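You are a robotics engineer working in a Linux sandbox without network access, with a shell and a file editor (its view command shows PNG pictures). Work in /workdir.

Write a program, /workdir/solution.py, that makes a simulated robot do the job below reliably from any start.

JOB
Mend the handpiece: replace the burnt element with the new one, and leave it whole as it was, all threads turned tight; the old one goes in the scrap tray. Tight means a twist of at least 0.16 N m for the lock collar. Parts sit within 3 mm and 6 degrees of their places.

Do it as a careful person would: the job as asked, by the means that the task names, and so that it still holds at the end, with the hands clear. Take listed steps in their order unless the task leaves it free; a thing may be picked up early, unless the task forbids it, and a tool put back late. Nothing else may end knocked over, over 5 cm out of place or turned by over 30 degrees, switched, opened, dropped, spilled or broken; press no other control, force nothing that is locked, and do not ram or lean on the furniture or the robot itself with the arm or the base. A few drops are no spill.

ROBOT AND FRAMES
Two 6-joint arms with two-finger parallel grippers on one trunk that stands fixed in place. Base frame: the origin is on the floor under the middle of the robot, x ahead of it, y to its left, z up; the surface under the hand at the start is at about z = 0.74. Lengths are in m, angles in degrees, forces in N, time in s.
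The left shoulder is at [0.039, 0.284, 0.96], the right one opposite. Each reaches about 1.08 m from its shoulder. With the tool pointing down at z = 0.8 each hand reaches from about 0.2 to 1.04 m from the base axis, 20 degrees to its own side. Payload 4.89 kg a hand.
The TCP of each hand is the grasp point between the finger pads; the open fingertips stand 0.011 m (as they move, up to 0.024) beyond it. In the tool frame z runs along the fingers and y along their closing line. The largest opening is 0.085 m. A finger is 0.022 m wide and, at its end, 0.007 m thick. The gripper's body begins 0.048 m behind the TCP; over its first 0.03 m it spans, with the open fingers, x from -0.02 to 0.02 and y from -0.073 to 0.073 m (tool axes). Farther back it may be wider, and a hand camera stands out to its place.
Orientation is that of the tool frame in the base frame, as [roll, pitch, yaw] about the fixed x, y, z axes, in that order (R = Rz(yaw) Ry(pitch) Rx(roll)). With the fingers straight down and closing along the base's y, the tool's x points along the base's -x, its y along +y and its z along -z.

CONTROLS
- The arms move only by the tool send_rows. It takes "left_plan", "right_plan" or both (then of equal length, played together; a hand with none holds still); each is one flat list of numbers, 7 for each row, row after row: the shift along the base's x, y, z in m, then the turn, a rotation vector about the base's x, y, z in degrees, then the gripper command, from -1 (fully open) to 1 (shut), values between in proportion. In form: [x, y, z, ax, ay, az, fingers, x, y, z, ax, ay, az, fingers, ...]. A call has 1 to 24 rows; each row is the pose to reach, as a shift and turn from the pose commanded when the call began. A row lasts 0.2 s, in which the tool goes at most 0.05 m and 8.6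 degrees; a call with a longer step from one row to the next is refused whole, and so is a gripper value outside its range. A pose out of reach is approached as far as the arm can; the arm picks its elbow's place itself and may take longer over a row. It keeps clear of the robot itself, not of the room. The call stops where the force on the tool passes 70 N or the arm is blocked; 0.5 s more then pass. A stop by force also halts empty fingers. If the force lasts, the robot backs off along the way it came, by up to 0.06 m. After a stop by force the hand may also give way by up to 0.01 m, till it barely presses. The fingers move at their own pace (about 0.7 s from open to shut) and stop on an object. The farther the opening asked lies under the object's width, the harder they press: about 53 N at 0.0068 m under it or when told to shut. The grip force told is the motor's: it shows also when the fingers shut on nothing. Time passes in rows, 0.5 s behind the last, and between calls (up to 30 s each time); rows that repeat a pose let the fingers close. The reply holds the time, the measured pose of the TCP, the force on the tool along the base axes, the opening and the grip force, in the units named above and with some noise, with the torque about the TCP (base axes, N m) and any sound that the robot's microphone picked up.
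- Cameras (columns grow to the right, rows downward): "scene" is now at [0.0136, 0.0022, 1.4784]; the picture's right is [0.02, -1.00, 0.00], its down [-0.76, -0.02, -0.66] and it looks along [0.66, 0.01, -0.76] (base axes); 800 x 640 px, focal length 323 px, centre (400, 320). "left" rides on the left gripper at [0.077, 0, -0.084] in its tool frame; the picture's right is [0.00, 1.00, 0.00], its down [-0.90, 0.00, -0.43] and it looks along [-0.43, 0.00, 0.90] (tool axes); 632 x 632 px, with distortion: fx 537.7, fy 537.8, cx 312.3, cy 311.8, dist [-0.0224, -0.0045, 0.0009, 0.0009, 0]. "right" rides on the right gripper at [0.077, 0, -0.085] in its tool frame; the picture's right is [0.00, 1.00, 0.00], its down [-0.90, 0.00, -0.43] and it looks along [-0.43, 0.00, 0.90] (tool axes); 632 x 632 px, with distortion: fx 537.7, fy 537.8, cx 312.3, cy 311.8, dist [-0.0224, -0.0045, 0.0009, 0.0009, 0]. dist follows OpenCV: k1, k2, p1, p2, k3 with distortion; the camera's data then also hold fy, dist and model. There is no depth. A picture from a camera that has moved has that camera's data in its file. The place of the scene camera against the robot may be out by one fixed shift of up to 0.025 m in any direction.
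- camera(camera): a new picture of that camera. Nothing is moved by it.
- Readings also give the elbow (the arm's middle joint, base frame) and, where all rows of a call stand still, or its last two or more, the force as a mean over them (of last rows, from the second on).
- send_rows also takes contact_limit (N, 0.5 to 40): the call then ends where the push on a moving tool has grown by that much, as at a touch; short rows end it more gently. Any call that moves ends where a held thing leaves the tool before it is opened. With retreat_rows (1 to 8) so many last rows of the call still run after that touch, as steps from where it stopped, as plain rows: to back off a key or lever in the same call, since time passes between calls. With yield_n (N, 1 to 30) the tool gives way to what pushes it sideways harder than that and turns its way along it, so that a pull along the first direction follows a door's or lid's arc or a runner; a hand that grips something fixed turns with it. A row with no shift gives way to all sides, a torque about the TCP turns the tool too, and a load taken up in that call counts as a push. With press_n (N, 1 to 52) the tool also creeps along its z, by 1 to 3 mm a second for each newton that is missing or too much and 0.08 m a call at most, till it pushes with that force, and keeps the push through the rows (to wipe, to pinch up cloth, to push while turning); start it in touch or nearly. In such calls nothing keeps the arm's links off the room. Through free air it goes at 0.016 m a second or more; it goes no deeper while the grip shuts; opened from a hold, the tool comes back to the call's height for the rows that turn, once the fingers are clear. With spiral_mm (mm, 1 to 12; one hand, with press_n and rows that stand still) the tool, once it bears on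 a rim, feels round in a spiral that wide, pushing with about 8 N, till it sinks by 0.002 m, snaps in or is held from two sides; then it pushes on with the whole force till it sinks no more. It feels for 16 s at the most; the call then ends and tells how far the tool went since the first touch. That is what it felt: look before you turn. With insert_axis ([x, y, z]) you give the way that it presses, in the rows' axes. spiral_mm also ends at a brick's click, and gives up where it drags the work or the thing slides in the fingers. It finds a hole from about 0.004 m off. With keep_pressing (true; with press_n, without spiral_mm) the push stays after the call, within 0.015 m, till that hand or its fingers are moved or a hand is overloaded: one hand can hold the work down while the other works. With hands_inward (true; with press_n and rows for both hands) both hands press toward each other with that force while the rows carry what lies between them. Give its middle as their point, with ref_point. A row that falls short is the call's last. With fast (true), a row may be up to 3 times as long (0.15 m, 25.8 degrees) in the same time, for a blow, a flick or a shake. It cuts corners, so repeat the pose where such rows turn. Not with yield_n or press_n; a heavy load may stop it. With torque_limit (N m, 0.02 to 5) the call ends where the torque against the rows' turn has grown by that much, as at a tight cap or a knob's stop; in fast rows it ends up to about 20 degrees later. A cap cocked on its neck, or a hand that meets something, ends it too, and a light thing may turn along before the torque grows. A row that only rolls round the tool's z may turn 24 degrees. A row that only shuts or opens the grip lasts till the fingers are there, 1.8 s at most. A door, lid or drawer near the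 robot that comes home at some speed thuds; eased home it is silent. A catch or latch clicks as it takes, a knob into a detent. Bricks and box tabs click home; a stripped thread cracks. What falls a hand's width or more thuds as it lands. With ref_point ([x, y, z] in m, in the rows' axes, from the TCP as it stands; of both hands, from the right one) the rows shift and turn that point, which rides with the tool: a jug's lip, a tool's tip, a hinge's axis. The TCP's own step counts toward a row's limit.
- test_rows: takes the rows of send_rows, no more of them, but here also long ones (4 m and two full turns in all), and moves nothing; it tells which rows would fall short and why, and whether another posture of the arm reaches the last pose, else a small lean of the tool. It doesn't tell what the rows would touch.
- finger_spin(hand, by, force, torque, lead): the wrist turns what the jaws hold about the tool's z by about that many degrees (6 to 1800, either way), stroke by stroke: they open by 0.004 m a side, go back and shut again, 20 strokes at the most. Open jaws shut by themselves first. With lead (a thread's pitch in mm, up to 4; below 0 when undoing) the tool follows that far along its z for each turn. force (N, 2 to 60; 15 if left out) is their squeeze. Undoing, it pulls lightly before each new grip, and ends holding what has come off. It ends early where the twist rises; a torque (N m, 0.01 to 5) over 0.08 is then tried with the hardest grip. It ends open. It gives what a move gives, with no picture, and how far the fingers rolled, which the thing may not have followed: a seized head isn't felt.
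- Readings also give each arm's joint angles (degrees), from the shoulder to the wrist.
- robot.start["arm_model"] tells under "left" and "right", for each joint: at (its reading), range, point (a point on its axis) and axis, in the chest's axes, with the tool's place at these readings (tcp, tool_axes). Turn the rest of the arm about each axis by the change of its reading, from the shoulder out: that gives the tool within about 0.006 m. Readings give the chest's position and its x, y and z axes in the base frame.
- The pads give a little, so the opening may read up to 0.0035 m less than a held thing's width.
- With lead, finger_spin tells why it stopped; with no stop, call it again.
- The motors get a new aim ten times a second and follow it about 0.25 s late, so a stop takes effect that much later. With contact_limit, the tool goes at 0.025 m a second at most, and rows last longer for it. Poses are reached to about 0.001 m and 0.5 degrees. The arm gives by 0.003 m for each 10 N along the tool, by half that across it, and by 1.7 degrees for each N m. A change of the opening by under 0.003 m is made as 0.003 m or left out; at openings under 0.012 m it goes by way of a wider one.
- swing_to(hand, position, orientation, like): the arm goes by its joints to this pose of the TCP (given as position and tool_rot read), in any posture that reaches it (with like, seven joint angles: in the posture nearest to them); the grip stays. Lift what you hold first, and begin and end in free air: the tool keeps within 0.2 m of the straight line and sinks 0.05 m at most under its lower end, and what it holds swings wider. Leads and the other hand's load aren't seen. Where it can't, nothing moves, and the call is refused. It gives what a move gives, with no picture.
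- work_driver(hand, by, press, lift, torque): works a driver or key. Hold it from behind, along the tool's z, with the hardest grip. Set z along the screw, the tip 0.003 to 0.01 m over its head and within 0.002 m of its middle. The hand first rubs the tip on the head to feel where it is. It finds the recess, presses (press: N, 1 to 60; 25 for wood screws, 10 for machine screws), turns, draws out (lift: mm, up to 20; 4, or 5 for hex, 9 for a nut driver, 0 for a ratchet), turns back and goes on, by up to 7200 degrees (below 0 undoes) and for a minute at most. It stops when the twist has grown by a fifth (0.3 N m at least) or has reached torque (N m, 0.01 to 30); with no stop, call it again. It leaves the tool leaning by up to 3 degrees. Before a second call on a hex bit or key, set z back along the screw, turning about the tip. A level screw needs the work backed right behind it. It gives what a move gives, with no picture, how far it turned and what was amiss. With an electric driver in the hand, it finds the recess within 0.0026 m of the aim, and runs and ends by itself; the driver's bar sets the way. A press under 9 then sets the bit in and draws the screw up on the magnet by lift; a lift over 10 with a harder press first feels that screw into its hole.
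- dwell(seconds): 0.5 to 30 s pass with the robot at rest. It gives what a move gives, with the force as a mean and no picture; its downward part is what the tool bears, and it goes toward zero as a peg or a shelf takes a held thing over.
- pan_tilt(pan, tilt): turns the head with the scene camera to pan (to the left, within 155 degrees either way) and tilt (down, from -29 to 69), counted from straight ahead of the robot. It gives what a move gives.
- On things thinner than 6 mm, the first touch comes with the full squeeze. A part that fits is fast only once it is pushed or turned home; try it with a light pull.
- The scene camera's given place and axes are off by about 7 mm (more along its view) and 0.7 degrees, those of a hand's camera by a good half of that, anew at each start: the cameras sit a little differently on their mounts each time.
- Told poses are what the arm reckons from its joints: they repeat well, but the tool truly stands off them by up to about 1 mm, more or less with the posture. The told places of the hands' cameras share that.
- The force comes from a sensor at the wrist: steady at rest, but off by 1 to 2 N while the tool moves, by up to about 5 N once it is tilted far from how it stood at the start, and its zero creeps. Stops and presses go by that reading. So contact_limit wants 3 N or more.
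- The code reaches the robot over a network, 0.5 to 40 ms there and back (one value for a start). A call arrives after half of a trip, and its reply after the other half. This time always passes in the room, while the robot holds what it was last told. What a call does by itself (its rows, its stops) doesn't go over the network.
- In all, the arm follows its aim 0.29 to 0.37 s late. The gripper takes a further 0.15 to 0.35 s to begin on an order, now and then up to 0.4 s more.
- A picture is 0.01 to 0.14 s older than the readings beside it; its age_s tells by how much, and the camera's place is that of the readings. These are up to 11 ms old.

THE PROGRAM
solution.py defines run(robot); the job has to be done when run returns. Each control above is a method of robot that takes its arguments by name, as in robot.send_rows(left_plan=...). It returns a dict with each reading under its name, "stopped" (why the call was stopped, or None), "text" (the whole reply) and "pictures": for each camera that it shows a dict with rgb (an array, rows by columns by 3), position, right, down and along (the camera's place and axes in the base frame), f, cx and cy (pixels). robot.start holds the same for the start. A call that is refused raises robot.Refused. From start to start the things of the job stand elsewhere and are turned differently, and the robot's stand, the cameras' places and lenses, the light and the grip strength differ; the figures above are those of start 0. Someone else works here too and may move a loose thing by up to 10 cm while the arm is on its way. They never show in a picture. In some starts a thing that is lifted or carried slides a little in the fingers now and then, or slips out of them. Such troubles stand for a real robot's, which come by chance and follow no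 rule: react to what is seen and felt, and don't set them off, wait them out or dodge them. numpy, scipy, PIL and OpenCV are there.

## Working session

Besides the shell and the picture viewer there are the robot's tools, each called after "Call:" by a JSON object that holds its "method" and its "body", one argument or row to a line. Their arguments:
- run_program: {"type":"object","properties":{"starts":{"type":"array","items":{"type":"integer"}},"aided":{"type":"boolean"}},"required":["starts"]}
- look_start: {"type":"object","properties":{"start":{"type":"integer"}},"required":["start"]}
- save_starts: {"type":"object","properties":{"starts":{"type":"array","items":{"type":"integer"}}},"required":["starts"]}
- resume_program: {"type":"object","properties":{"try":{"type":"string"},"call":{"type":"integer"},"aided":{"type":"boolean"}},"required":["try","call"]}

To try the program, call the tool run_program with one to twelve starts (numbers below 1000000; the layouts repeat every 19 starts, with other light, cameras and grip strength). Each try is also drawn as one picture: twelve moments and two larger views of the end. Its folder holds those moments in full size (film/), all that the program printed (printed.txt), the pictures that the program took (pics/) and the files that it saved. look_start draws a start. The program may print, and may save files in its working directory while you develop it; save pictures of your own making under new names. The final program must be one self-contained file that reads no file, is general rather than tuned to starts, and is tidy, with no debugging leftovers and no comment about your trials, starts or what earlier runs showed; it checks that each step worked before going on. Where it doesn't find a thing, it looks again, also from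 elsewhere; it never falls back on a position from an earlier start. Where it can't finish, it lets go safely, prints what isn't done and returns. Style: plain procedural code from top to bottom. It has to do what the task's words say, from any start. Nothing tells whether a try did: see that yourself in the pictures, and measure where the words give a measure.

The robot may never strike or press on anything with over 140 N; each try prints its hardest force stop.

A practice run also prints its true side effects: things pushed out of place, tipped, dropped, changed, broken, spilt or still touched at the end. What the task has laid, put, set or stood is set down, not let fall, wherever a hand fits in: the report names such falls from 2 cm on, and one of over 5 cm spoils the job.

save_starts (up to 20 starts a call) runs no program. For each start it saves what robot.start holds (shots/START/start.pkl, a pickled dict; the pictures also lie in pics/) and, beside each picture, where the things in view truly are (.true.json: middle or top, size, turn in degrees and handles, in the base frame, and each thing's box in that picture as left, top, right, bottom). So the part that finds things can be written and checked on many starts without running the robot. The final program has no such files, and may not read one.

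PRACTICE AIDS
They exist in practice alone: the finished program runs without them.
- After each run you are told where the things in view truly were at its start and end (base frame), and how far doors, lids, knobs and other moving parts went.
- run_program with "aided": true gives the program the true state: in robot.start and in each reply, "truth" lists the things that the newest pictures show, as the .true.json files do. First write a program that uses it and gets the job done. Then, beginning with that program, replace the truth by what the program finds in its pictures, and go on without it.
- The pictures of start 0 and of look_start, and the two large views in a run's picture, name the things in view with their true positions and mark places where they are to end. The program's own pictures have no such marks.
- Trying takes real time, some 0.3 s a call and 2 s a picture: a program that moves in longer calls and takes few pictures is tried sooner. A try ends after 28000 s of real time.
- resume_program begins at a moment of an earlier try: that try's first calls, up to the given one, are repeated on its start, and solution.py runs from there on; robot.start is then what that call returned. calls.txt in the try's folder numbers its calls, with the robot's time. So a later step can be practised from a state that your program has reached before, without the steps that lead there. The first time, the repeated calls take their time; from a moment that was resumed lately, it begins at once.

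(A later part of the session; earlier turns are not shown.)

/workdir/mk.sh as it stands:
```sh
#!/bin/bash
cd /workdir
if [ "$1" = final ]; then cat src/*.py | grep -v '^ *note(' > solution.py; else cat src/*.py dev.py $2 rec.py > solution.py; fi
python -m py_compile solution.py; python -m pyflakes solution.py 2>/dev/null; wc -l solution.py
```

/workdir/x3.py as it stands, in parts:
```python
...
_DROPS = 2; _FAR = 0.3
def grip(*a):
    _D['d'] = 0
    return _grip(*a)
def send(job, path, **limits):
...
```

```bash
cd /workdir && cat src/e_handle.py
```

```text
# ---------------------------------------------------------------- choosing grasps and places

def open_round(width):
    """The opening at which the fingers pass a thing of this width."""
    return min(WIDEST, width + 0.012)


def crowding(job, maps, points):
    """How badly these points run into things, with a little for coming near them."""
    overlap, near = (np.maximum(0, heights[cells_of(job, points)] + job.base[2] - points[:, 2]) / MM
                     for heights in maps)
    return 3 * np.sqrt(overlap.sum()) + min(3, np.sqrt(near.sum()) / 6)


def upright_tilt(axis_in_hand):
    """The tilt of the hand at which a part that is held by its sides stands upright."""
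    return np.degrees(np.arctan2(-axis_in_hand[0], -axis_in_hand[2]))


def placing_tilt(name, axis_in_hand):
    """The hand's tilt for putting a held part down, and whether it then lies. Only the burnt element is meant to."""
    if abs(axis_in_hand[1]) > 0.5:
        return 0.0, True
    tilt = upright_tilt(axis_in_hand)
    if abs(tilt) > (90 - STEEPEST if name == "burnt element" else STEEPEST):
        return tilt - np.copysign(PARTS[name]["lies"], tilt), True
    rights_itself = PARTS[name]["length"] < 2 * PARTS[name]["width"]
    return min(tilt, 42) if rights_itself else tilt, False


def placing_height(name, foot_in_hand, axis_in_hand, width, tool):
    """The TCP's height over a surface when the held part or the fingertips touch it."""
    fingertips = tip_length(width) * tool[2, 2] - 0.011 * abs(tool[2, 0])
    return -min(extent_of(name, tool @ foot_in_hand, tool @ axis_in_hand)[0], fingertips)


def side_grasps(name, foot, axis):
    """The ways to grip a part by its sides, each as (cost, position, tool, width)."""
    part, floor = PARTS[name], extent_of(name, foot, axis)[0] + 0.0015
    low, high, _, _ = min(SHAPES[name]["cones"], key=lambda cone: abs((cone[2] + cone[3]) * MM - part["width"]))
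    for yaw in YAWS:
        closing = tool_frame(yaw)[:, 1]
        if abs(closing @ axis) > 0.14:
            continue
        square = Rotation.from_rotvec(np.cross(closing, unit(closing - (closing @ axis) * axis))).as_matrix()
        for tilt in range(-60, 61, 15):
            tool = square @ tool_frame(yaw, tilt)
            cost = abs(yaw) / 400 + abs(tilt) / 120
            final_tilt, laid = placing_tilt(name, axis @ tool)
            if axis[2] > 0.995 and tilt == 0 and name != "burnt element":
                for aside in (0, 0.005, -0.005):
                    yield cost + 600 * abs(aside), foot + part["hold"] * UP + aside * tool[:, 0], tool, part["width"]
            elif abs(final_tilt) <= STEEPEST:
                cost += (4 if laid == (name == "burnt element") else 10) + abs(final_tilt + 30) / 40
                for share in (0.2, 0.5, 0.8):
                    point = foot + axis * (low + share * (high - low)) * MM
                    depth = min(0.01, (point[2] - floor - 0.011 * abs(tool[2, 0])) / -tool[2, 2])
                    position = point + (depth - tip_length(part["width"])) * tool[:, 2]
                    final = tool_frame(0, final_tilt)
                    height = placing_height(name, (foot - position) @ tool, axis @ tool, part["width"], final)
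                    if point[2] - floor > 0.0025 and height + (final @ CAMERA_CORNER)[2] > 0.004:
                        yield cost + 2 * abs(share - 0.6) + 250 * (0.01 - depth), position, tool, part["width"]


def end_grasps(name, foot, axis):
    """The ways to grip a lying part by its ends, for when it has rolled against something."""
    if abs(axis[2]) > 0.5:
        return
    near, far = extent_of(name, np.zeros(3), [axis[2], 0, np.hypot(axis[0], axis[1])])
    position = at_height(foot + unit(axis * [1, 1, 0]) * (near + far) / 2,
                         extent_of(name, foot, axis)[0] + 0.002 + tip_length(far - near))
    for yaw in np.degrees(np.arctan2(axis[1], axis[0])) + np.array([-90, 90, 270]):
        if YAWS[0] <= yaw <= YAWS[-1]:
            for aside in (0, 0.007, -0.007):
                yield 15 + 200 * abs(aside), position + aside * tool_frame(yaw)[:, 0], tool_frame(yaw), far - near


def grasp_choices(job, maps, name, foot, axis):
    """All ways to grip a part. Their cost grows where the hand has little room or was held up before."""
    choices = []
    for pose in [(foot, axis)] + [(foot + PARTS[name]["length"] * axis, -axis)] * (name in EITHER_WAY_UP):
        for cost, position, tool, width in (*side_grasps(name, *pose), *end_grasps(name, *pose)):
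            cost += crowding(job, maps, hand_points(position, tool, open_round(width)))
            for place, turned in job.blocked:
                apart = level_distance(position + 0.02 * tool[:, 2], place + 0.02 * turned[:, 2])
                cost += 8 * (apart < 0.006 and abs(tool[:, 1] @ turned[:, 1]) > 0.9)
                cost += 5 * (apart < 0.04 and np.linalg.norm(turn_between(tool, turned)) < 0.3)
            choices.append(SimpleNamespace(cost=cost, hand=[(position, tool)], part=pose, width=width))
    return choices


def first_within_reach(job, choices):
    """The cheapest of the choices whose hand poses the arm can all get to."""
    too_far = []
    for choice in sorted(choices, key=lambda choice: choice.cost):
        if any(np.abs(tool - other).max() < 0.1 for _, tool in choice.hand for other in too_far):
            continue
        failed = [tool for position, tool in choice.hand if not within_reach(job, position, tool)]
        if not failed:
            note("choice", choice.cost, [(round(yaw_of(t)), round(np.degrees(np.arcsin(-t[2, 0])))) for _, t in choice.hand], len(too_far))
            return choice
        too_far += failed
    raise Trouble("the hand can't get to the place")


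def free_spot(job, name):
    """A place on the bare table in front of the holder, with room for the hand."""
    room = cv2.distanceTransform(job.bare.astype(np.uint8), cv2.DIST_L2, 5) * CELL - 0.05
    room = np.minimum(room, level_distance(job.grid, job.tray) - 0.12)
    for other in job.loose:
        if other != name:
            room = np.minimum(room, level_distance(job.grid, middle_of(job, other)) - 0.09)
    away = np.linalg.norm((job.grid - job.base - [-0.17, 0, 0]) * [4, 1, 0], axis=2)
    return peak_of(job.grid, 20 * np.minimum(room, 0) - away)


# ---------------------------------------------------------------- handling loose parts

def grip(job, name, foot, axis=UP, width=None, squeeze=LIGHT):
    """Closes the fingers on a part and notes how it sits in them."""
    job.width = width or PARTS[name]["width"]
    set_gap(job, job.width - squeeze)
    note("grip", name, job.reading["right_opening"] * 1e3, job.reading["right_finger_force"], job.reading["right_force"])
    position, tool = hand_pose(job)
    job.held, job.foot_in_hand, job.axis_in_hand = name, (foot - position) @ tool, axis @ tool
    job.foot_in_hand[1] = -job.axis_in_hand[1] * PARTS[name]["length"] / 2
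    check_grip(job)


def let_go(job):
    job.held = None
    set_gap(job, open_round(job.reading["right_opening"]))


def reach_for(job, position, tool, width, top):
    """Brings the open fingers down round a part of this width whose top is at this height."""
    job.gap = open_round(width)
    travel(job, at_height(position, max(top + 0.036, position[2] + 0.03)), tool)
    touched = lower(job, position[2] + 0.006, 4, 0.0025) or lower(job, position[2], 4, 0.001)
    if touched and hand_height(job) > position[2] + 0.0025:
        job.blocked.append((position, tool))
        raise Trouble("something is in the way of the hand")


def take_hold(job, name, foot, axis):
    """Grips a part in the way that best suits its pose and its surroundings."""
    choice = first_within_reach(job, grasp_choices(job, obstacles(job, name), name, foot, axis))
    reach_for(job, *choice.hand[0], choice.width, extent_of(name, foot, axis)[1])
    grip(job, name, *choice.part, choice.width)


def check_hold(job):
    """Looks at the held part and allows for its having slid along the fingers. Tells whether it sits straight."""
    view, (position, tool) = snapshot(job), hand_pose(job)
    foot, frame = position + tool @ job.foot_in_hand, frame_along(tool @ job.axis_in_hand)
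    best, slide = 0.0, 0.0
    for start in np.arange(0, 0.029, 0.002):
        shift, share = fit([view], SHAPES[job.held], lambda x: (foot + tool @ (x + start * UP), frame, job.mount),
                           [0.00002, 0.0005, 0.001], (4, 3, 2))
        share -= min(0.1, 20 * abs(start + shift[2]))
        if share > best:
            best, slide = share, start + shift[2]
    note("hold", job.held, best, slide * 1e3)
    if best > 0.33 and slide > 0.002:
        job.foot_in_hand = job.foot_in_hand + slide * UP
    return best > 0.33


def set_down(job, spot):
    """Stands or lays the held part with its middle over this spot; laid so that it can best be taken up again."""
    name, length = job.held, PARTS[job.held]["length"]
    maps, (tilt, laid), choices = obstacles(job, name), placing_tilt(name, job.axis_in_hand), []
    for yaw in YAWS:
        tool = tool_frame(yaw, tilt)
        foot, axis = tool @ job.foot_in_hand, tool @ job.axis_in_hand
        height = placing_height(name, job.foot_in_hand, job.axis_in_hand, job.width, tool)
        position = at_height(spot - foot - axis * length / 2, spot[2] + height)
        swept = np.vstack([hand_points(position, tool, open_round(job.width)), load_points(job, position, tool)])
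        cost = crowding(job, maps, swept) + abs(yaw - yaw_of(job.tool)) / 400
        if laid and name != "burnt element":
            choices += [SimpleNamespace(cost=cost + then.cost, hand=[(position, tool)] + then.hand)
                        for then in grasp_choices(job, maps, name, position + foot, axis)]
        else:
            choices.append(SimpleNamespace(cost=cost, hand=[(position, tool)]))
    position, tool = first_within_reach(job, choices).hand[0]
    travel(job, position + 0.04 * UP, tool)
    if not lower(job, position[2] - 0.02, 3, 0.0012) or laid and hand_height(job) > position[2] + 0.014:
        raise Trouble(f"the {name} can't be set down there")
    note("set", name, (hand_height(job) - position[2]) * 1e3)
    foot, axis = hand_pose(job)[0] + tool @ job.foot_in_hand, tool @ job.axis_in_hand if laid else UP
    job.loose[name] = (foot + (spot[2] - extent_of(name, foot, axis)[0]) * UP, axis)
    let_go(job)
    move(job, job.aim + 0.05 * UP, step=0.015)


def park(job):
    set_down(job, free_spot(job, job.held))


def pick_up(job, name):
    """Looks at a loose part, grips it and lifts it."""
    if name not in job.loose or not spot_part(job, close_views(job, middle_of(job, name)), name, *job.loose[name]):
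        job.lost = name
        raise Trouble(f"the {name} is not where it was")
    take_hold(job, name, *job.loose[name])
    move(job, job.aim + 0.03 * UP, step=0.008)


def fetch(job, name):
    """Ends with the part held straight from above; one that can't be taken so is first stood on the table."""
    for _ in range(5):
        pick_up(job, name)
        if angle_between(job.axis_in_hand, -UP) < 3:
            return
        park(job)
    raise Trouble(f"the {name} can't be stood upright")
```

```bash
cd /workdir && cat src/f_task.py
```

```text
# ---------------------------------------------------------------- working on the handpiece

def seat_of(job, name):
    return job.base + PARTS[name]["seat"] * UP


def pull_free(job):
    """Pulls the held part off its seat, but never so hard that the holder would lift."""
    rest, start = upward_force(job), hand_height(job)
    for _ in range(24):
        nudge(job, 0.0012)
        load = rest - upward_force(job)
        if load > 28:
            break
        if hand_height(job) - start > 0.007 and load < 7:
            return
    nudge(job, start - job.aim[2])
    raise Trouble(f"the {job.held} does not come off")


def lift_clear(job):
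    move(job, at_height(job.aim, max(job.aim[2], stack_top(job) - (job.tool @ job.foot_in_hand)[2]) + 0.012), step=0.01)


def push_down(job, level, latched=lambda: True):
    """Pushes on what the hand touches, with 40 N at most, until it is latched and the hand is down at this level.

    Backs off again, and returns how far over the level the hand stayed.
    """
    rest, start = upward_force(job), job.aim[2]
    for _ in range(30):
        if upward_force(job) - rest > 40 or latched() and hand_height(job) - level < 0.0007:
            break
        nudge(job, -0.0014)
    error = hand_height(job) - level
    note("pressed", job.fitted[-1], (start - level) * 1e3, error * 1e3, upward_force(job) - rest, job.open_fits)
    nudge(job, start + 0.005 - job.aim[2])
    return error


def feel_palm(job):
    """Lowers the open hand round the collar until its palm meets the barrel. Returns the lowest place of the TCP.

    A barrel that sticks in the collar and has risen with it is pushed back down.
    """
    lowest = stack_top(job) - PALM
    job.gap = open_round(PARTS["collar"]["width"])
    move(job, at_height(job.base, max(job.aim[2], lowest + 0.012)), tool_frame(yaw_of(job.tool)))
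    if not lower(job, lowest + 0.008, 4, 0.003):
        lower(job, lowest - 0.004, 3, 0.0008)
    if abs(hand_height(job) - lowest - 0.003) > 0.006:
        raise Trouble("the hand can't get round the collar")
    return at_height(job.base, lowest + push_down(job, lowest) + 0.0005)


def grip_collar(job, position, yaw, lift=0.0):
    move(job, position + 0.006 * UP)
    roll(job, yaw - yaw_of(job.tool))
    move(job, position, tool_frame(yaw))
    grip(job, "collar", seat_of(job, "collar") + lift * UP, squeeze=FIRM)


def unscrew_collar(job, lift):
    """Turns the collar, which stands this far over its seat, until it follows a light pull."""
    for stroke in range(8):
        grip_collar(job, feel_palm(job), -120, lift + stroke * STROKE_RISE)
        roll(job, 20, STROKE_RISE * 20 / STROKE, 5)
        roll(job, STROKE - 20, STROKE_RISE * (1 - 20 / STROKE))
        start = hand_height(job)
        nudge(job, 0.0035)
        note("stroke", (hand_height(job) - start) * 1e3, upward_force(job))
        if hand_height(job) - start > 0.002:
            return
        nudge(job, -0.0035)
        let_go(job)
    raise Trouble("the collar does not come off")


def screw_collar(job):
    """Runs the collar down its thread and turns it tight."""
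    lowest = feel_palm(job)
    for stroke in range(7):
        grip_collar(job, lowest + (STROKE_RISE + 0.0012 * (stroke == 0)) * UP, 180)
        nudge(job, -0.0012 * (stroke == 0))
        stiff = roll(job, -STROKE, -STROKE_RISE, 14, torque_limit=0.1)
        let_go(job)
        if stiff:
            break
    note("stiff", stroke * 300 + 180 - yaw_of(job.tool))
    grip_collar(job, lowest, 90)
    rest, twists = job.reading["right_torque"][2], [0.0, 0.0]
    while np.mean(twists[-2:]) < TIGHT and twists[-1] < 2 * TIGHT:
        if len(twists) > 60:
            raise Trouble("the collar does not get tight")
        roll(job, -2)
        twists.append(job.reading["right_torque"][2] - rest)
    note("tight", rest, np.array(twists[2:]))
    let_go(job)
    offset = top_part_offset(job, follow_handpiece(job))
    if offset is None or offset[2] > 0.002:
        raise Trouble("the collar has jammed before its seat")


def take_off(job):
    """Ends with the topmost part of the handpiece in the hand."""
    name = job.fitted[-1]
    offset = top_part_offset(job, follow_handpiece(job))
    lift = 0.0 if offset is None or offset[2] < 0.0015 else offset[2]
    foot = seat_of(job, name) + lift * UP
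    if name == "collar":
        unscrew_collar(job, lift)
    elif name == "burnt element":
        take_hold(job, name, foot, UP)
    else:
        reach_for(job, foot + PARTS[name]["hold"] * UP, tool_frame(0), PARTS[name]["width"], stack_top(job) + lift)
        grip(job, name, foot)
    if name in PUSH_FITS:
        set_gap(job, job.width - FIRM)
    pull_free(job)
    set_gap(job, job.width - LIGHT)
    job.fitted.pop()
    lift_clear(job)


def strip(job, count):
    """Takes parts off the handpiece and stands them on the table until only so many are left."""
    while len(job.fitted) > count:
        take_off(job)
        park(job)


def put_on(job):
    """Lowers the held part into its place; where it catches on an edge, it is lifted and tried a little aside."""
    name, tool = job.held, tool_frame(0)
    beside = at_height(job.base, stack_top(job) + 0.035) + [0.022, 0, 0]
    travel(job, beside - tool @ job.foot_in_hand, tool)
    if not check_hold(job) and name not in job.regripped:
        job.regripped.add(name)
        raise Trouble(f"the {name} sits askew in the fingers")
    seated = seat_of(job, name) - tool @ job.foot_in_hand
    move(job, at_height(seated, job.aim[2]), tool)
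    move(job, at_height(seated, stack_top(job) + 0.015 + job.foot_in_hand[2]), tool)
    for attempt in range(18):
        if not lower(job, seated[2] - 0.01, 7 if name == "nozzle" else 3.5, 0.0012):
            raise Trouble(f"the {name} meets no seat")
        note("lowered", name, (hand_pose(job)[0] - seated) * 1e3, job.reading["right_force"])
        if hand_height(job) - seated[2] < PARTS[name]["proud"]:
            let_go(job)
            job.fitted.append(name)
            del job.loose[name]
            return
        nudge(job, 0.003)
        aside = turn_about(UP, 137.5 * attempt) @ [-0.00033 * np.sqrt(attempt + 1), 0, 0]
        send(job, [(at_height(seated, job.aim[2] + 0.001) + aside, tool)] * 2)
    raise Trouble(f"the {name} does not go into its place")


def unlatched(job):
    """How many push fits on the handpiece have not been heard to snap home."""
    return job.open_fits - (not job.fitted) - ("nozzle" not in job.fitted)


def press_home(job):
    """Presses on the top of the handpiece with the shut fingers. Tells whether it is then at its proper height."""
    error = feel_top(job)
    return abs(push_down(job, hand_height(job) - error, lambda: unlatched(job) <= 0)) < 0.0009


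def latch_element(job):
    if not press_home(job):
        job.checked = 0
        raise Trouble("the new element does not go home")
    job.open_fits -= unlatched(job)


def secure(job):
    """Fastens the part that has just been put on, and checks its seat."""
    name = job.fitted[-1]
    if name == "collar":
        screw_collar(job)
    elif name == "nozzle":
        offset = top_part_offset(job, follow_handpiece(job)) if press_home(job) else None
        if offset is None or np.linalg.norm(offset) > 0.0023:
            raise Trouble("the nozzle does not sit in its place")
    elif name in ("ring", "barrel") and abs(feel_top(job)) > 0.0013:
        job.checked = ORDER.index("sleeve")
        raise Trouble(f"the {name} is not at its height")


# ---------------------------------------------------------------- the job

def take_apart(job):
    strip(job, 1)


def in_tray(job, name):
    foot, axis = job.loose[name]
    ends = np.array([foot, foot + PARTS[name]["length"] * axis])
    return job.inside_tray[cells_of(job, ends)].min() > 0.002 and ends[:, 2].max() < job.tray[2] + 0.02


def scrap_burnt_element(job):
    name = "burnt element"
    for _ in range(5):
        if name in take_stock(job):
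            raise Trouble("the burnt element is not to be seen")
        if name in job.fitted:
            take_off(job)
        elif in_tray(job, name):
            return
        else:
            pick_up(job, name)
        set_down(job, job.tray if placing_tilt(name, job.axis_in_hand)[1] else free_spot(job, name))
    raise Trouble("the burnt element does not stay in the scrap tray")


def rebuild(job):
    """Fits the parts in their order. Those above the last one known to sit well come off again first."""
    while job.checked < len(ORDER):
        strip(job, job.checked)
        if job.checked == 1 or job.checked == 2 and unlatched(job) > 0:
            latch_element(job)
        follow_handpiece(job)
        fetch(job, ORDER[job.checked])
        put_on(job)
        secure(job)
        job.checked += 1
        if job.checked > 2 and unlatched(job) > 0:
            job.checked = 2
            raise Trouble("the new element has sprung out of its socket")


def free_hand(job):
    """Puts down whatever is held and raises the hand."""
    job.aim, job.tool = hand_pose(job)
    if job.held and job.held not in job.fitted:
        lift_clear(job)
        park(job)
    else:
        let_go(job)
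    move(job, at_height(job.aim, max(job.aim[2], job.base[2] + 0.26)), step=0.02, tolerance=0.04)


def recover(job):
    """After a trouble, frees the hand and finds out where the parts are."""
    free_hand(job)
    if job.reference is None:
        return
    if job.fitted[-1:] == [job.lost]:
        job.fitted.pop()
    missing = take_stock(job)
    if job.lost in missing and len(job.fitted) == (ORDER.index(job.lost) if job.lost in ORDER else 0):
        job.fitted.append(job.lost)
    job.lost = None


def carry_out(job, step):
    """Does a step of the job, putting things right and going on after each trouble. Tells whether it got done."""
    upset = False
    while job.troubles < PATIENCE:
        try:
            if upset:
                recover(job)
            step(job)
            return True
        except (Trouble, job.robot.Refused) as trouble:
            print(f"Trouble: {trouble}.")
            note("TROUBLE", trouble)
            job.troubles, upset = job.troubles + 1, True
    return False


def withdraw(job):
    """Leaves the hand empty and clear of the work."""
    for _ in range(3):
        try:
            free_hand(job)
            job.gap = WIDEST
            travel(job, job.base + [-0.12, -0.1, 0.4], tool_frame(0))
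            return
        except (Trouble, job.robot.Refused) as trouble:
            print(f"Trouble: {trouble}.")


def run(robot):
    job = SimpleNamespace(
        robot=robot, reading=robot.start, gap=WIDEST,
        mount=np.zeros(6),  # the error of the hand camera's mount
        base=np.array([0.6, 0, TABLE_HEIGHT]),  # where the handpiece's axis meets the table
        fitted=["burnt element"] + ORDER[1:],  # the parts on the handle
        checked=0,  # how many parts have been refitted and checked
        open_fits=0,  # how many push fits are not home
        loose={},  # foot and axis of each part on the bench
        held=None, lost=None, reference=None, blocked=[], regripped=set(), troubles=0)
    job.aim, job.tool = hand_pose(job)
    steps = [("finding the handpiece", find_handpiece),
             ("finding the scrap tray and the new element", look_over_bench),
             ("taking the handpiece apart", take_apart),
             ("laying the burnt element in the scrap tray", scrap_burnt_element),
             ("rebuilding the handpiece with the new element", rebuild),
             ("the last look at the scrap tray", scrap_burnt_element)]
    while steps and carry_out(job, steps[0][1]):
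        steps.pop(0)
    withdraw(job)
    print("Not done: " + "; ".join(words for words, _ in steps) + "." if steps else "The handpiece is mended.")
```

```bash
cd /workdir && cat src/d_find.py
```

```text
# ---------------------------------------------------------------- finding the handpiece

def holder_candidates(job):
    """Places where the head camera sees something of the holder's size and dark green, best first."""
    view = make_view(take_in(job, job.robot.camera(camera="scene"))["pictures"]["scene"])
    grid = level_grid(np.array([0.6, 0, TABLE_HEIGHT + 0.015]), 0.3, 0.5, 0.004)
    colour = sample(view["rgb"], project(view, np.zeros(6), grid)) + 5
    red, green, blue = (colour / np.median(colour, (0, 1))).transpose(2, 0, 1)
    dark_green = (abs(green / red - 1.45) < 0.22) & (abs(blue / red - 1.7) < 0.35) & (red < 0.6)
    cover = cv2.blur(dark_green.astype(np.float32), (31, 31), borderType=cv2.BORDER_CONSTANT)
    places = []
    while cover.max() > 0.35 and len(places) < 2:
        places.append(at_height(peak_of(grid, cover), TABLE_HEIGHT))
        cover[level_distance(grid, places[-1]) < 0.13] = 0
    return places


def feel_top(job):
    """Touches the top of the handpiece with the shut fingers. Tells how much higher it is than it should be."""
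    expected = stack_top(job) + tip_length(0)
    travel(job, at_height(job.base, expected + 0.025), tool_frame(0))
    set_gap(job, 0)
    if not lower(job, expected + 0.007):
        lower(job, expected - 0.008, 3, 0.0008)
    return hand_height(job) - expected


def measure_handpiece(job, guess):
    """Looks at the handpiece from all round, to find both its axis and how the camera sits on the hand."""
    shape = stacked(job.fitted)
    views = [look_from(job, guess + 0.36 * UP, tool_frame(0))]
    score, foot = scan(views, job.mount, shape, guess, LEVEL, 0.048)
    note("scan", score, foot)
    if score < 0.2:
        return False
    for yaw, tilt, ahead in ((-90, 0, 0), (0, 0, 0), (0, 20, -0.03), (90, 0, 0), (180, 0, 0)):
        views.append(look_from(job, foot + [ahead, 0, 0.28], tool_frame(yaw, tilt)))
    mount, foot, share = solve_mount(views, shape, foot)
    note("mount", mount * 1e3, foot * 1e3, share)
    if share < 0.45:
        return False
    job.mount, job.base = mount, foot
    error = feel_top(job)
    note("felt", error * 1e3)
    if abs(error) > 0.005:
        return False
    job.base = foot + error * UP
    job.mount[:3] += error * UP @ views[0]["axes"]
    note("calibrated", job.mount.tolist(), job.base.tolist())
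    return True


def find_handpiece(job):
    clear_left_arm(job)
    for pan, tilt in ((0, 49), (20, 55), (-20, 55)):
        take_in(job, job.robot.pan_tilt(pan=pan, tilt=tilt))
        if any(measure_handpiece(job, guess) for guess in holder_candidates(job)):
            return
        travel(job, np.array([0.42, -0.4, 1.2]), tool_frame(0))
    raise Trouble("the handpiece is not to be seen")


def follow_handpiece(job):
    """Looks at the handpiece from two sides and follows it if it has been shifted. Returns the two views."""
    for _ in range(3):
        over = at_height(job.base, stack_top(job) + 0.05)
        views = [look_from(job, over, tool_frame(yaw)) for yaw in (90, 0)]
        handle = dict(stacked(job.fitted[4:5] if job.checked > 4 else []), covers=stacked(job.fitted)["cones"])
        _, foot = scan(views, job.mount, stacked(job.fitted), job.base, LEVEL, 0.012, 0.0005)
        shift, share = fit(views, handle, lambda x: (foot + [*x, 0], LEVEL, job.mount), [0.003] * 2, (4, 3, 2))
        note("follow", len(job.fitted), (foot + [*shift, 0] - job.base) * 1e3, share)
        if share > 0.35:
            if level_distance(foot + [*shift, 0], job.base) > 0.0007:
                job.base = foot + [*shift, 0]
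            return views
        views = [look_from(job, job.base + [-0.05, aside, 0.38], tool_frame(0)) for aside in (-0.05, 0.05)]
        _, job.base = scan(views, job.mount, stacked(job.fitted), job.base, LEVEL, 0.13, 0.0015)
    raise Trouble("the handpiece is no longer to be seen")


def top_part_offset(job, views):
    """How far the last part on the handpiece is from its seat; None if the views don't show it."""
    name = job.fitted[-1]
    seat = job.base + PARTS[name]["seat"] * UP
    best, offset = 0.3, None
    for lift in np.arange(0, 0.013, 0.002):
        height = (PARTS[name]["seat"] + lift) / MM
        covers = [(z0 - height, z1 - height, r0, r1) for z0, z1, r0, r1 in stacked(job.fitted[:-1])["cones"]]
        shift, share = fit(views, dict(SHAPES[name], covers=covers),
                           lambda x: (seat + lift * UP + x, LEVEL, job.mount), [0.001] * 3, (4, 3, 2))
        if share > best:
            best, offset = share, shift + lift * UP
    note("offset", name, best, None if offset is None else offset * 1e3)
    return offset


# ---------------------------------------------------------------- the bench and the loose parts

def survey(job):
    """Pictures of the bench round the holder, always from the same poses."""
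    return [look_from(job, job.middle + [ahead, aside, height], tool_frame(0, tilt))
            for ahead, height, tilt, sides in ((-0.1, 0.33, -20, (0.2, 0, -0.2)), (0.04, 0.31, 0, (-0.17, 0, 0.17)))
            for aside in sides]


def bench_colours(job, views, height):
    """For each view the colours, relative to the table's, of the map's cells at this height; nan where unseen."""
    grid, layers = job.grid + height * UP, []
    for view in views:
        colour = sample(view["rgb"], project(view, job.mount, grid)) + 5
        colour[~in_sight(view, job.mount, grid)] = np.nan
        ratios = colour / (np.array(layers) if layers else 1)
        layers.append(colour / np.nanmedian(ratios.reshape(-1, 3), 0))
    return np.array(layers)


def from_above(job, views, layers):
    """Joins the views' layers to one map, each cell as the nearest camera sees it."""
    away = np.array([level_distance(job.grid, view["eye"]) for view in views]) + np.isnan(layers)
    return np.take_along_axis(layers, away.argmin(0)[None], 0)[0]


def largest_patch(mask):
    _, labels = cv2.connectedComponents(mask.astype(np.uint8), connectivity=4)
    return labels == 1 + np.bincount(labels.ravel(), minlength=2)[1:].argmax()


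def box_round(patch):
    """The smallest rectangle that covers a patch of a map."""
    corners = cv2.boxPoints(cv2.minAreaRect(cv2.findNonZero(patch.astype(np.uint8))))
    return cv2.fillConvexPoly(np.zeros(patch.shape, np.uint8), np.rint(corners).astype(np.int32), 1)


def peaks(job, strength, least, count):
    """The places of a map's highest peaks."""
    strength, places = cv2.GaussianBlur(strength.astype(np.float32), (0, 0), 2), []
    while strength.max() > least and len(places) < count:
        places.append(peak_of(job.grid, strength))
        note("peak", places[-1] * 1e3, strength.max())
        strength[level_distance(job.grid, places[-1]) < 0.035] = 0
    return places


def map_bench(job, views):
    """Notes where the table is bare, and about how high the things on it are."""
    layers = bench_colours(job, views, 0)
    logs = np.log(np.nan_to_num(layers, nan=1))
    steps = np.array([morph(layer, cv2.MORPH_GRADIENT, 0.008).max(2) for layer in logs]) + 0 * layers[..., 0]
    red, green, blue, step = (from_above(job, views, layer) for layer in (*layers.transpose(3, 0, 1, 2), steps))
    plain = (abs(green / red - 1) < 0.07) & (abs(blue / red - 1) < 0.2) & (red > 0.45) & (step < 0.25)
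    job.bare = largest_patch(morph(plain, cv2.MORPH_OPEN, 0.02))
    paper = morph((blue > 1.3 * red) & (green < 1.25 * red) & (red > 0.55), cv2.MORPH_CLOSE, 0.012)
    paper = morph(morph(paper, cv2.MORPH_OPEN, 0.025), cv2.MORPH_DILATE, 0.1) * ~job.bare
    leaflet = box_round(largest_patch(paper)) if paper.any() else 0 * paper
    job.relief = np.maximum(0.014 * morph(~job.bare, cv2.MORPH_ERODE, 0.008),
                            0.27 * morph(leaflet, cv2.MORPH_DILATE, 0.02))


def find_tray(job, views):
    """The red scrap tray: the middle of its floor, and how far inside its rim each cell of the map lies."""
    red, green, _ = bench_colours(job, views, TRAY_RIM).transpose(3, 0, 1, 2)
    patch = largest_patch(np.fmin.reduce(red / green) > 1.25)
    if not 0.007 < patch.sum() * CELL ** 2 < 0.02:
        raise Trouble("the scrap tray is not to be seen")
    box = box_round(patch)
    job.tray = job.grid[box > 0].mean(0) + TRAY_FLOOR * UP
    job.inside_tray = cv2.distanceTransform(box, cv2.DIST_L2, 5) * CELL
    note("tray", job.tray * 1e3, patch.sum() * CELL ** 2)


def close_views(job, spot):
    """Three pictures from around a place on the bench, each from as low as there is room for the hand."""
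    _, heights = obstacles(job, None)
    views = []
    for yaw in (120, -110, 0):
        height = max(job.base[2] + 0.115, clear_height(job, heights, spot, tool_frame(yaw)) + 0.02)
        views.append(look_from(job, at_height(spot, height), tool_frame(yaw)))
    return views


def spot_part(job, views, name, foot, axis):
    """Looks for a part at or near this pose, and notes its true pose if it is there."""
    _, foot = scan(views, job.mount, SHAPES[name], foot, frame_along(axis), 0.012, 0.0007)
    share, foot, axis = settle(views, job.mount, name, foot, axis, 0.0002 if axis[2] > 0.995 else 0.002)
    note("spot", name, share, foot * 1e3, axis)
    if share > 0.38:
        job.loose[name] = (foot, axis)
    return share > 0.38


def middle_of(job, name):
    foot, axis = job.loose[name]
    return foot + axis * PARTS[name]["length"] / 2


def find_spare(job, views):
    """Finds the new element by its small white top."""
    blue = bench_colours(job, views, TRAY_FLOOR + PARTS["new element"]["length"])[..., 2]
    white = np.where(np.isfinite(blue).sum(0) > 1, np.nan_to_num(blue, nan=9).min(0), 1)
    near_leaflet = morph(job.relief > 0.1, cv2.MORPH_DILATE, 0.12)
    for spot in peaks(job, morph(np.maximum(white, 1), cv2.MORPH_TOPHAT, 0.03) * (1 - near_leaflet), 0.05, 4):
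        if spot_part(job, close_views(job, spot), "new element", spot + TRAY_FLOOR * UP, UP):
            return
    raise Trouble("the new element is not to be seen")


def look_over_bench(job):
    job.middle = job.base + [0.02, 0.03, 0] * np.array(job.troubles % 2)
    job.grid = level_grid(job.base + [-0.04, 0, 0], 0.34, 0.46, CELL)
    views = survey(job)
    map_bench(job, views)
    find_tray(job, views)
    find_spare(job, views)
    job.reference = (views, list(job.loose.items()))


def changes(job, views, known):
    """A map of how much the bench has changed since the last survey; nan where known parts stand or stood."""
    old_views, old_parts = job.reference
    solids = [(SHAPES[name], *pose) for name, pose in old_parts + known] + [(stacked(ORDER), job.base, UP)]
    total, count = 0, 0
    for view, old, new in zip(views, bench_colours(job, old_views, 0.012), bench_colours(job, views, 0.012)):
        seen = morph(np.isfinite(old + new).all(2), cv2.MORPH_ERODE, 0.012) > 0
        for shape, foot, axis in solids:
            frame = frame_along(axis)
            cones = [(z0 - 5, z1 + 5, r0 + 5, r1 + 5) for z0, z1, r0, r1 in shape["cones"]]
            seen[seen] = ~hidden_by(cones, (job.grid[seen] + 0.012 * UP - foot) @ frame / MM,
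                                    (camera_pose(view, job.mount)[0] - foot) @ frame / MM)
        old, new = np.log(np.nan_to_num(old, nan=1)), np.log(np.nan_to_num(new, nan=1))
        beyond = np.maximum(new - morph(old, cv2.MORPH_DILATE, 0.008), morph(old, cv2.MORPH_ERODE, 0.008) - new)
        total, count = total + seen * np.clip((beyond.max(2) - 0.06) / 0.25, 0, 1), count + seen
    return np.where(count > 0, total / np.maximum(count, 1.5), np.nan)


def search(job, names, changed):
    """Looks for these parts where the bench has changed and where they were last. Returns the poses found."""
    strength, spots, found = np.nan_to_num(changed), [], {}
    possible = morph(np.nan_to_num(changed, nan=1), cv2.MORPH_DILATE, 0.02)
    for peak in peaks(job, strength, 0.15, 3 + len(names)):
        weight = strength ** 2 * (level_distance(job.grid, peak) < 0.05)
        spots.append(np.average(job.grid.reshape(-1, 3), 0, weight.ravel()))
    spots[1:1] = [at_height(middle_of(job, name), job.base[2]) for name in names if name in job.loose]
    taken, views = {name: middle_of(job, name) for name in job.loose if name not in names}, {}
    for name in names:
        best, others = 0.42, list(taken.values())
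        for poses, index in [(rest_poses, index) for index in range(len(spots))] + [(leaning_poses, 0)] * bool(spots):
            if index not in views:
                views[index] = close_views(job, spots[index])
            share, foot, axis = best_pose(views[index], job.mount, name, spots[index], poses(name))
            line = foot + np.outer(np.linspace(0, PARTS[name]["length"], 7), axis)
            note("found", name, share, foot * 1e3, axis, index, possible[cells_of(job, line)].mean())
            if (share > best and possible[cells_of(job, line)].mean() > 0.35
                    and all(level_distance(other, line[3]) > 0.012 for other in others)):
                best, found[name], taken[name] = share, (foot, axis), line[3]
            if best > 0.55:
                break
    return found


def take_stock(job):
    """Surveys the bench again and finds the parts that aren't where they were. Returns those that it can't find."""
    views = survey(job)
    find_tray(job, views)
    missing = [name for name in PARTS if name not in job.fitted
               and (name == job.lost or name not in job.loose or not spot_part(job, views, name, *job.loose[name]))]
    known = [(name, pose) for name, pose in job.loose.items() if name not in missing]
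    found = search(job, missing, changes(job, views, known))
    job.loose.update(found)
    if len(found) == len(missing):
        job.reference = (views, list(job.loose.items()))
    return [name for name in missing if name not in found]
```

```bash
cd /workdir && sed -i 's/^def grip(\*a):/def grip(*a, **k):/; s/return _grip(\*a)$/return _grip(*a, **k)/' x3.py && head -8 x3.py && ./mk.sh dev x3.py && cat dev.py rec.py | head -70
```

```text
PATIENCE = 9
_send = send; _grip = grip; _D = {'d': 0, 'plan': None}
_DROPS = 2; _FAR = 0.3
def grip(*a, **k):
    _D['d'] = 0
    return _grip(*a, **k)
def send(job, path, **limits):
1552 solution.py

_LOG = open('log.txt', 'w')
np.set_printoptions(precision=2, suppress=True, linewidth=200)
def note(*a):
    print(_N[0], *[round(x, 3) if isinstance(x, (float, np.floating)) else x for x in a], file=_LOG); _LOG.flush()
_N = [0]

# ---- development recorder ----
import json as _json
class _Rec:
    def __init__(s, robot):
        s._r = robot; s.start = robot.start; s.Refused = robot.Refused; s.f = open('rec.jsonl', 'w'); s.n = 0; s.truth = {}
        s._log('start', {}, robot.start)
    def _log(s, name, kw, r):
        for t in r.get('truth', []):
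            if 'centre' in t: s.truth[t['name']] = t
            elif 'top' in t: s.truth[t['name'] + ' top'] = t
        d = {k: v for k, v in r.items() if k not in ('pictures', 'text', 'arm_model')}
        d['extra'] = [l for l in r.get('text', '').split('\n') if name == 'test_rows' or not l.startswith(('left', 'right', 'chest', 'head', 'clock'))]
        d['pics'] = list(r.get('pictures', {}))
        s.f.write(_json.dumps({'n': s.n, 'call': name, 'kw': {k: (v if 'plan' not in k else [len(v) // 7] + list(v[-7:])) for k, v in kw.items()}, 'r': d}, default=lambda o: np.asarray(o).tolist()) + '\n'); s.f.flush()
    def __getattr__(s, name):
        fn = getattr(s._r, name)
        def call(**kw):
            r = fn(**kw); s.n += 1; _N[0] = s.n; s._log(name, kw, r); return r
        return call
_run = run
def run(robot):
    _run(_Rec(robot))
```

Call:
{"method": "run_program", "body": {
  "starts": [39],
  "aided": true
}}

```text
start 39: the program ran to its end; ended at 1640 s after 995 calls; force stops 0; side effects: none; picture: runs/036_start39/film.png
truly, at the start (base frame, m): steel barrel middle [0.552, -0.119, 0.902], turned -91.0 degrees; new element middle [0.515, -0.264, 0.779], turned -110.0 degrees; lock collar middle [0.552, -0.119, 0.865], turned -91.0 degrees; air nozzle middle [0.552, -0.119, 0.948], turned -91.0 degrees; scrap tray top [0.538, 0.086, 0.744], turned -118.0 degrees; spares tray middle [0.528, -0.322, 0.75], turned -110.0 degrees; grey barrel plug middle [0.496, -0.586, 0.745], turned 89.0 degrees; clamped handle middle [0.552, -0.119, 0.802], turned -91.0 degrees; handpiece leaflet middle [0.845, -0.344, 0.873], turned -102.0 degrees; red banana plug middle [0.492, -0.606, 0.745], turned 89.0 degrees
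truly, at the end (base frame, m): steel barrel middle [0.552, -0.119, 0.902], turned -89.0 degrees; lock collar middle [0.552, -0.119, 0.865], turned 26.0 degrees; air nozzle middle [0.552, -0.119, 0.948], turned -102.0 degrees; burnt element middle [0.54, 0.083, 0.752], turned -45.0 degrees; scrap tray top [0.538, 0.086, 0.744], turned -118.0 degrees; clamped handle middle [0.552, -0.119, 0.802], turned -91.0 degrees; spares tray middle [0.528, -0.322, 0.75], turned -110.0 degrees
Trouble: the nozzle is not in the fingers.
Trouble: the collar is not in the fingers.
Trouble: the new element is not in the fingers.
The handpiece is mended.
```

```bash
cd /workdir && cat lg.sh && grep -v -E ' (peak|spot|follow|offset|found) ' runs/036_start39/log.txt | cut -c1-170
```

```text
#!/bin/bash
# lg.sh run from to [exclude regex]
awk -v a=$2 -v b=$3 '$1>=a && $1<=b' runs/$1/log.txt | grep -Ev "${4:-^\$}" | sed 's/  */ /g; s/\[ /[/g' | cut -c1-150
4 PLAN {('collar', 0): 0.3935864743801012, ('nozzle', 0): 0.28529978952125146, ('new element', 1): 0.1369924709817629}
6 scan 0.442 [ 0.56 -0.12  0.74]
30 mount [ 3.94 -3.96 -1.81  6.02  0.07  2.87] [ 551.63 -119.19  740.25] 0.799
37 felt -0.445
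37 calibrated [0.003941630868465373, -0.0041531182438275804, -0.0014033430648324966, 0.006018905261066576, 7.103233871933823e-05, 0.002873857045410137] [0.551630629037320
56 tray [537.88  84.56 743.8 ] 0.013
87 grip nozzle 26.8 26.8 [0.4, -0.1, 0.1]
99 choice 0.0 [(0, 0)] 0
104 DROP ('nozzle', 0) [-170.02    0.03  162.32]
105 TROUBLE the nozzle is not in the fingers
125 tray [537.88  84.56 743.8 ] 0.013
140 STOCK nozzle missing [] true [-82.63 -20.81  20.2 ] 0 believed [-83.16 -21.04  20.75] 0
154 pressed collar -0.4 -0.4 0.0 1
159 grip collar 41.9 45.7 [-0.6, 0.7, 0.4]
162 stroke 0.0 -9.0
167 pressed collar -0.3 -0.3 0.0 1
172 grip collar 41.9 46.3 [0.5, 0.3, 0.5]
175 stroke 0.0 -8.8
180 pressed collar -0.3 -0.3 0.0 1
185 grip collar 41.9 45.8 [1.3, 0.4, 0.5]
188 stroke 0.0 -9.4
193 pressed collar -0.2 -0.2 0.0 1
198 grip collar 41.9 45.6 [-0.4, 1.3, 0.5]
201 stroke 3.2 -0.4
210 choice 0.0 [(180, 0)] 0
215 DROP ('collar', 0) [-170.33    2.44  128.48]
216 TROUBLE the collar is not in the fingers
237 tray [537.88  84.56 743.8 ] 0.013
252 STOCK collar missing [] true [-157.63   10.19    9.2 ] 0 believed [-157.64    9.9     9.94] 0
269 grip barrel 22.9 25.4 [0.2, 0.9, 0.3]
278 choice 0.0 [(0, 0)] 0
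282 set barrel 25.1
300 grip ring 19.3 21.7 [0.3, 0.4, 0.9]
309 choice 0.0 [(0, 0)] 0
314 set ring -0.0
333 grip sleeve 19.3 21.6 [-0.2, 0.2, 0.4]
343 choice 0.112 [(-45, 0)] 0
348 set sleeve -0.233
369 tray [536.77  85.21 743.8 ] 0.013
379 choice 4.725 [(0, 60)] 0
386 grip burnt element 13.1 18.0 [0.7, 0.3, -3.3]
396 choice 0.649 [(45, -31)] 0
403 set burnt element 0.103
425 tray [536.63  84.56 743.8 ] 0.011
451 choice 0.0 [(0, 0)] 0
457 grip new element 13.1 21.7 [0.2, 0.3, 0.3]
461 DROP ('new element', 1) [ -36.65 -145.02  188.18]
462 TROUBLE the new element is not in the fingers
482 tray [537.88  84.56 743.8 ] 0.011
545 STOCK new element missing [] true [-69.63 -97.81  14.2 ] 102 believed [-70.61 -98.88  12.35] 98
572 choice 12.075 [(-65, 0)] 0
578 grip new element 12.8 23.8 [0.6, -0.1, 0.5]
581 choice 7.74 [(-45, -9), (-45, 30)] 0
586 set new element 0.291
606 choice 7.721 [(-46, 30)] 0
613 grip new element 13.1 16.8 [-0.5, 0.3, -1.5]
615 choice 0.062 [(-30, -61)] 0
622 set new element -0.07
642 choice 0.0 [(0, 0)] 0
648 grip new element 12.8 17.4 [-0.3, 0.5, 0.4]
652 hold new element 0.402 -0.922
655 lowered new element [-0.02  0.21  1.04] [0.2, 0.6, 1.2]
667 pressed new element 0.9 -0.3 13.5 1
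695 choice 0.112 [(-45, 0)] 0
701 grip sleeve 18.7 22.1 [0.1, 0.1, 0.3]
705 hold sleeve 0.762 0.194
710 lowered sleeve [-0.1 -0.1 -0.3] [0.3, 0.6, 0.1]
738 choice 0.0 [(0, 0)] 0
744 grip ring 19.3 26.0 [0.2, 0.4, 0.0]
748 hold ring 0.797 0.14
751 lowered ring [ 0.    0.38 -0.19] [-0.3, 0.3, 0.3]
785 choice 0.0 [(0, 0)] 0
792 grip barrel 22.9 25.3 [-0.1, 0.5, 0.1]
796 hold barrel 0.77 0.239
801 lowered barrel [0.4  0.59 0.03] [-0.2, 0.2, 0.5]
835 choice 0.0 [(0, 0)] 0
841 grip collar 41.2 21.6 [0.0, -0.2, 0.8]
845 hold collar 0.745 0.394
851 lowered collar [0.12 0.14 7.69] [0.1, 0.1, 0.6]
855 pressed collar -0.4 -0.4 0.0 1
860 grip collar 40.9 43.9 [0.4, 2.2, 1.1]
867 grip collar 40.9 41.0 [-0.1, 1.2, 0.8]
874 grip collar 40.9 41.1 [-0.3, 0.0, 0.7]
881 grip collar 40.9 41.1 [0.0, 0.9, 0.5]
884 stiff 1059.1
888 grip collar 41.6 43.3 [1.1, -0.1, 1.3]
894 tight -0.03 [0.16 0.17 0.19 0.23 0.25 0.27]
932 choice 1.199 [(0, 0)] 0
938 grip nozzle 26.5 21.8 [-0.3, 0.1, 1.3]
942 hold nozzle 0.942 0.787
945 lowered nozzle [0.35 0.25 6.61] [0.2, 0.3, -0.8]
962 pressed nozzle 6.0 -0.3 18.0 0
992 tray [537.96  84.94 743.8 ] 0.011
```

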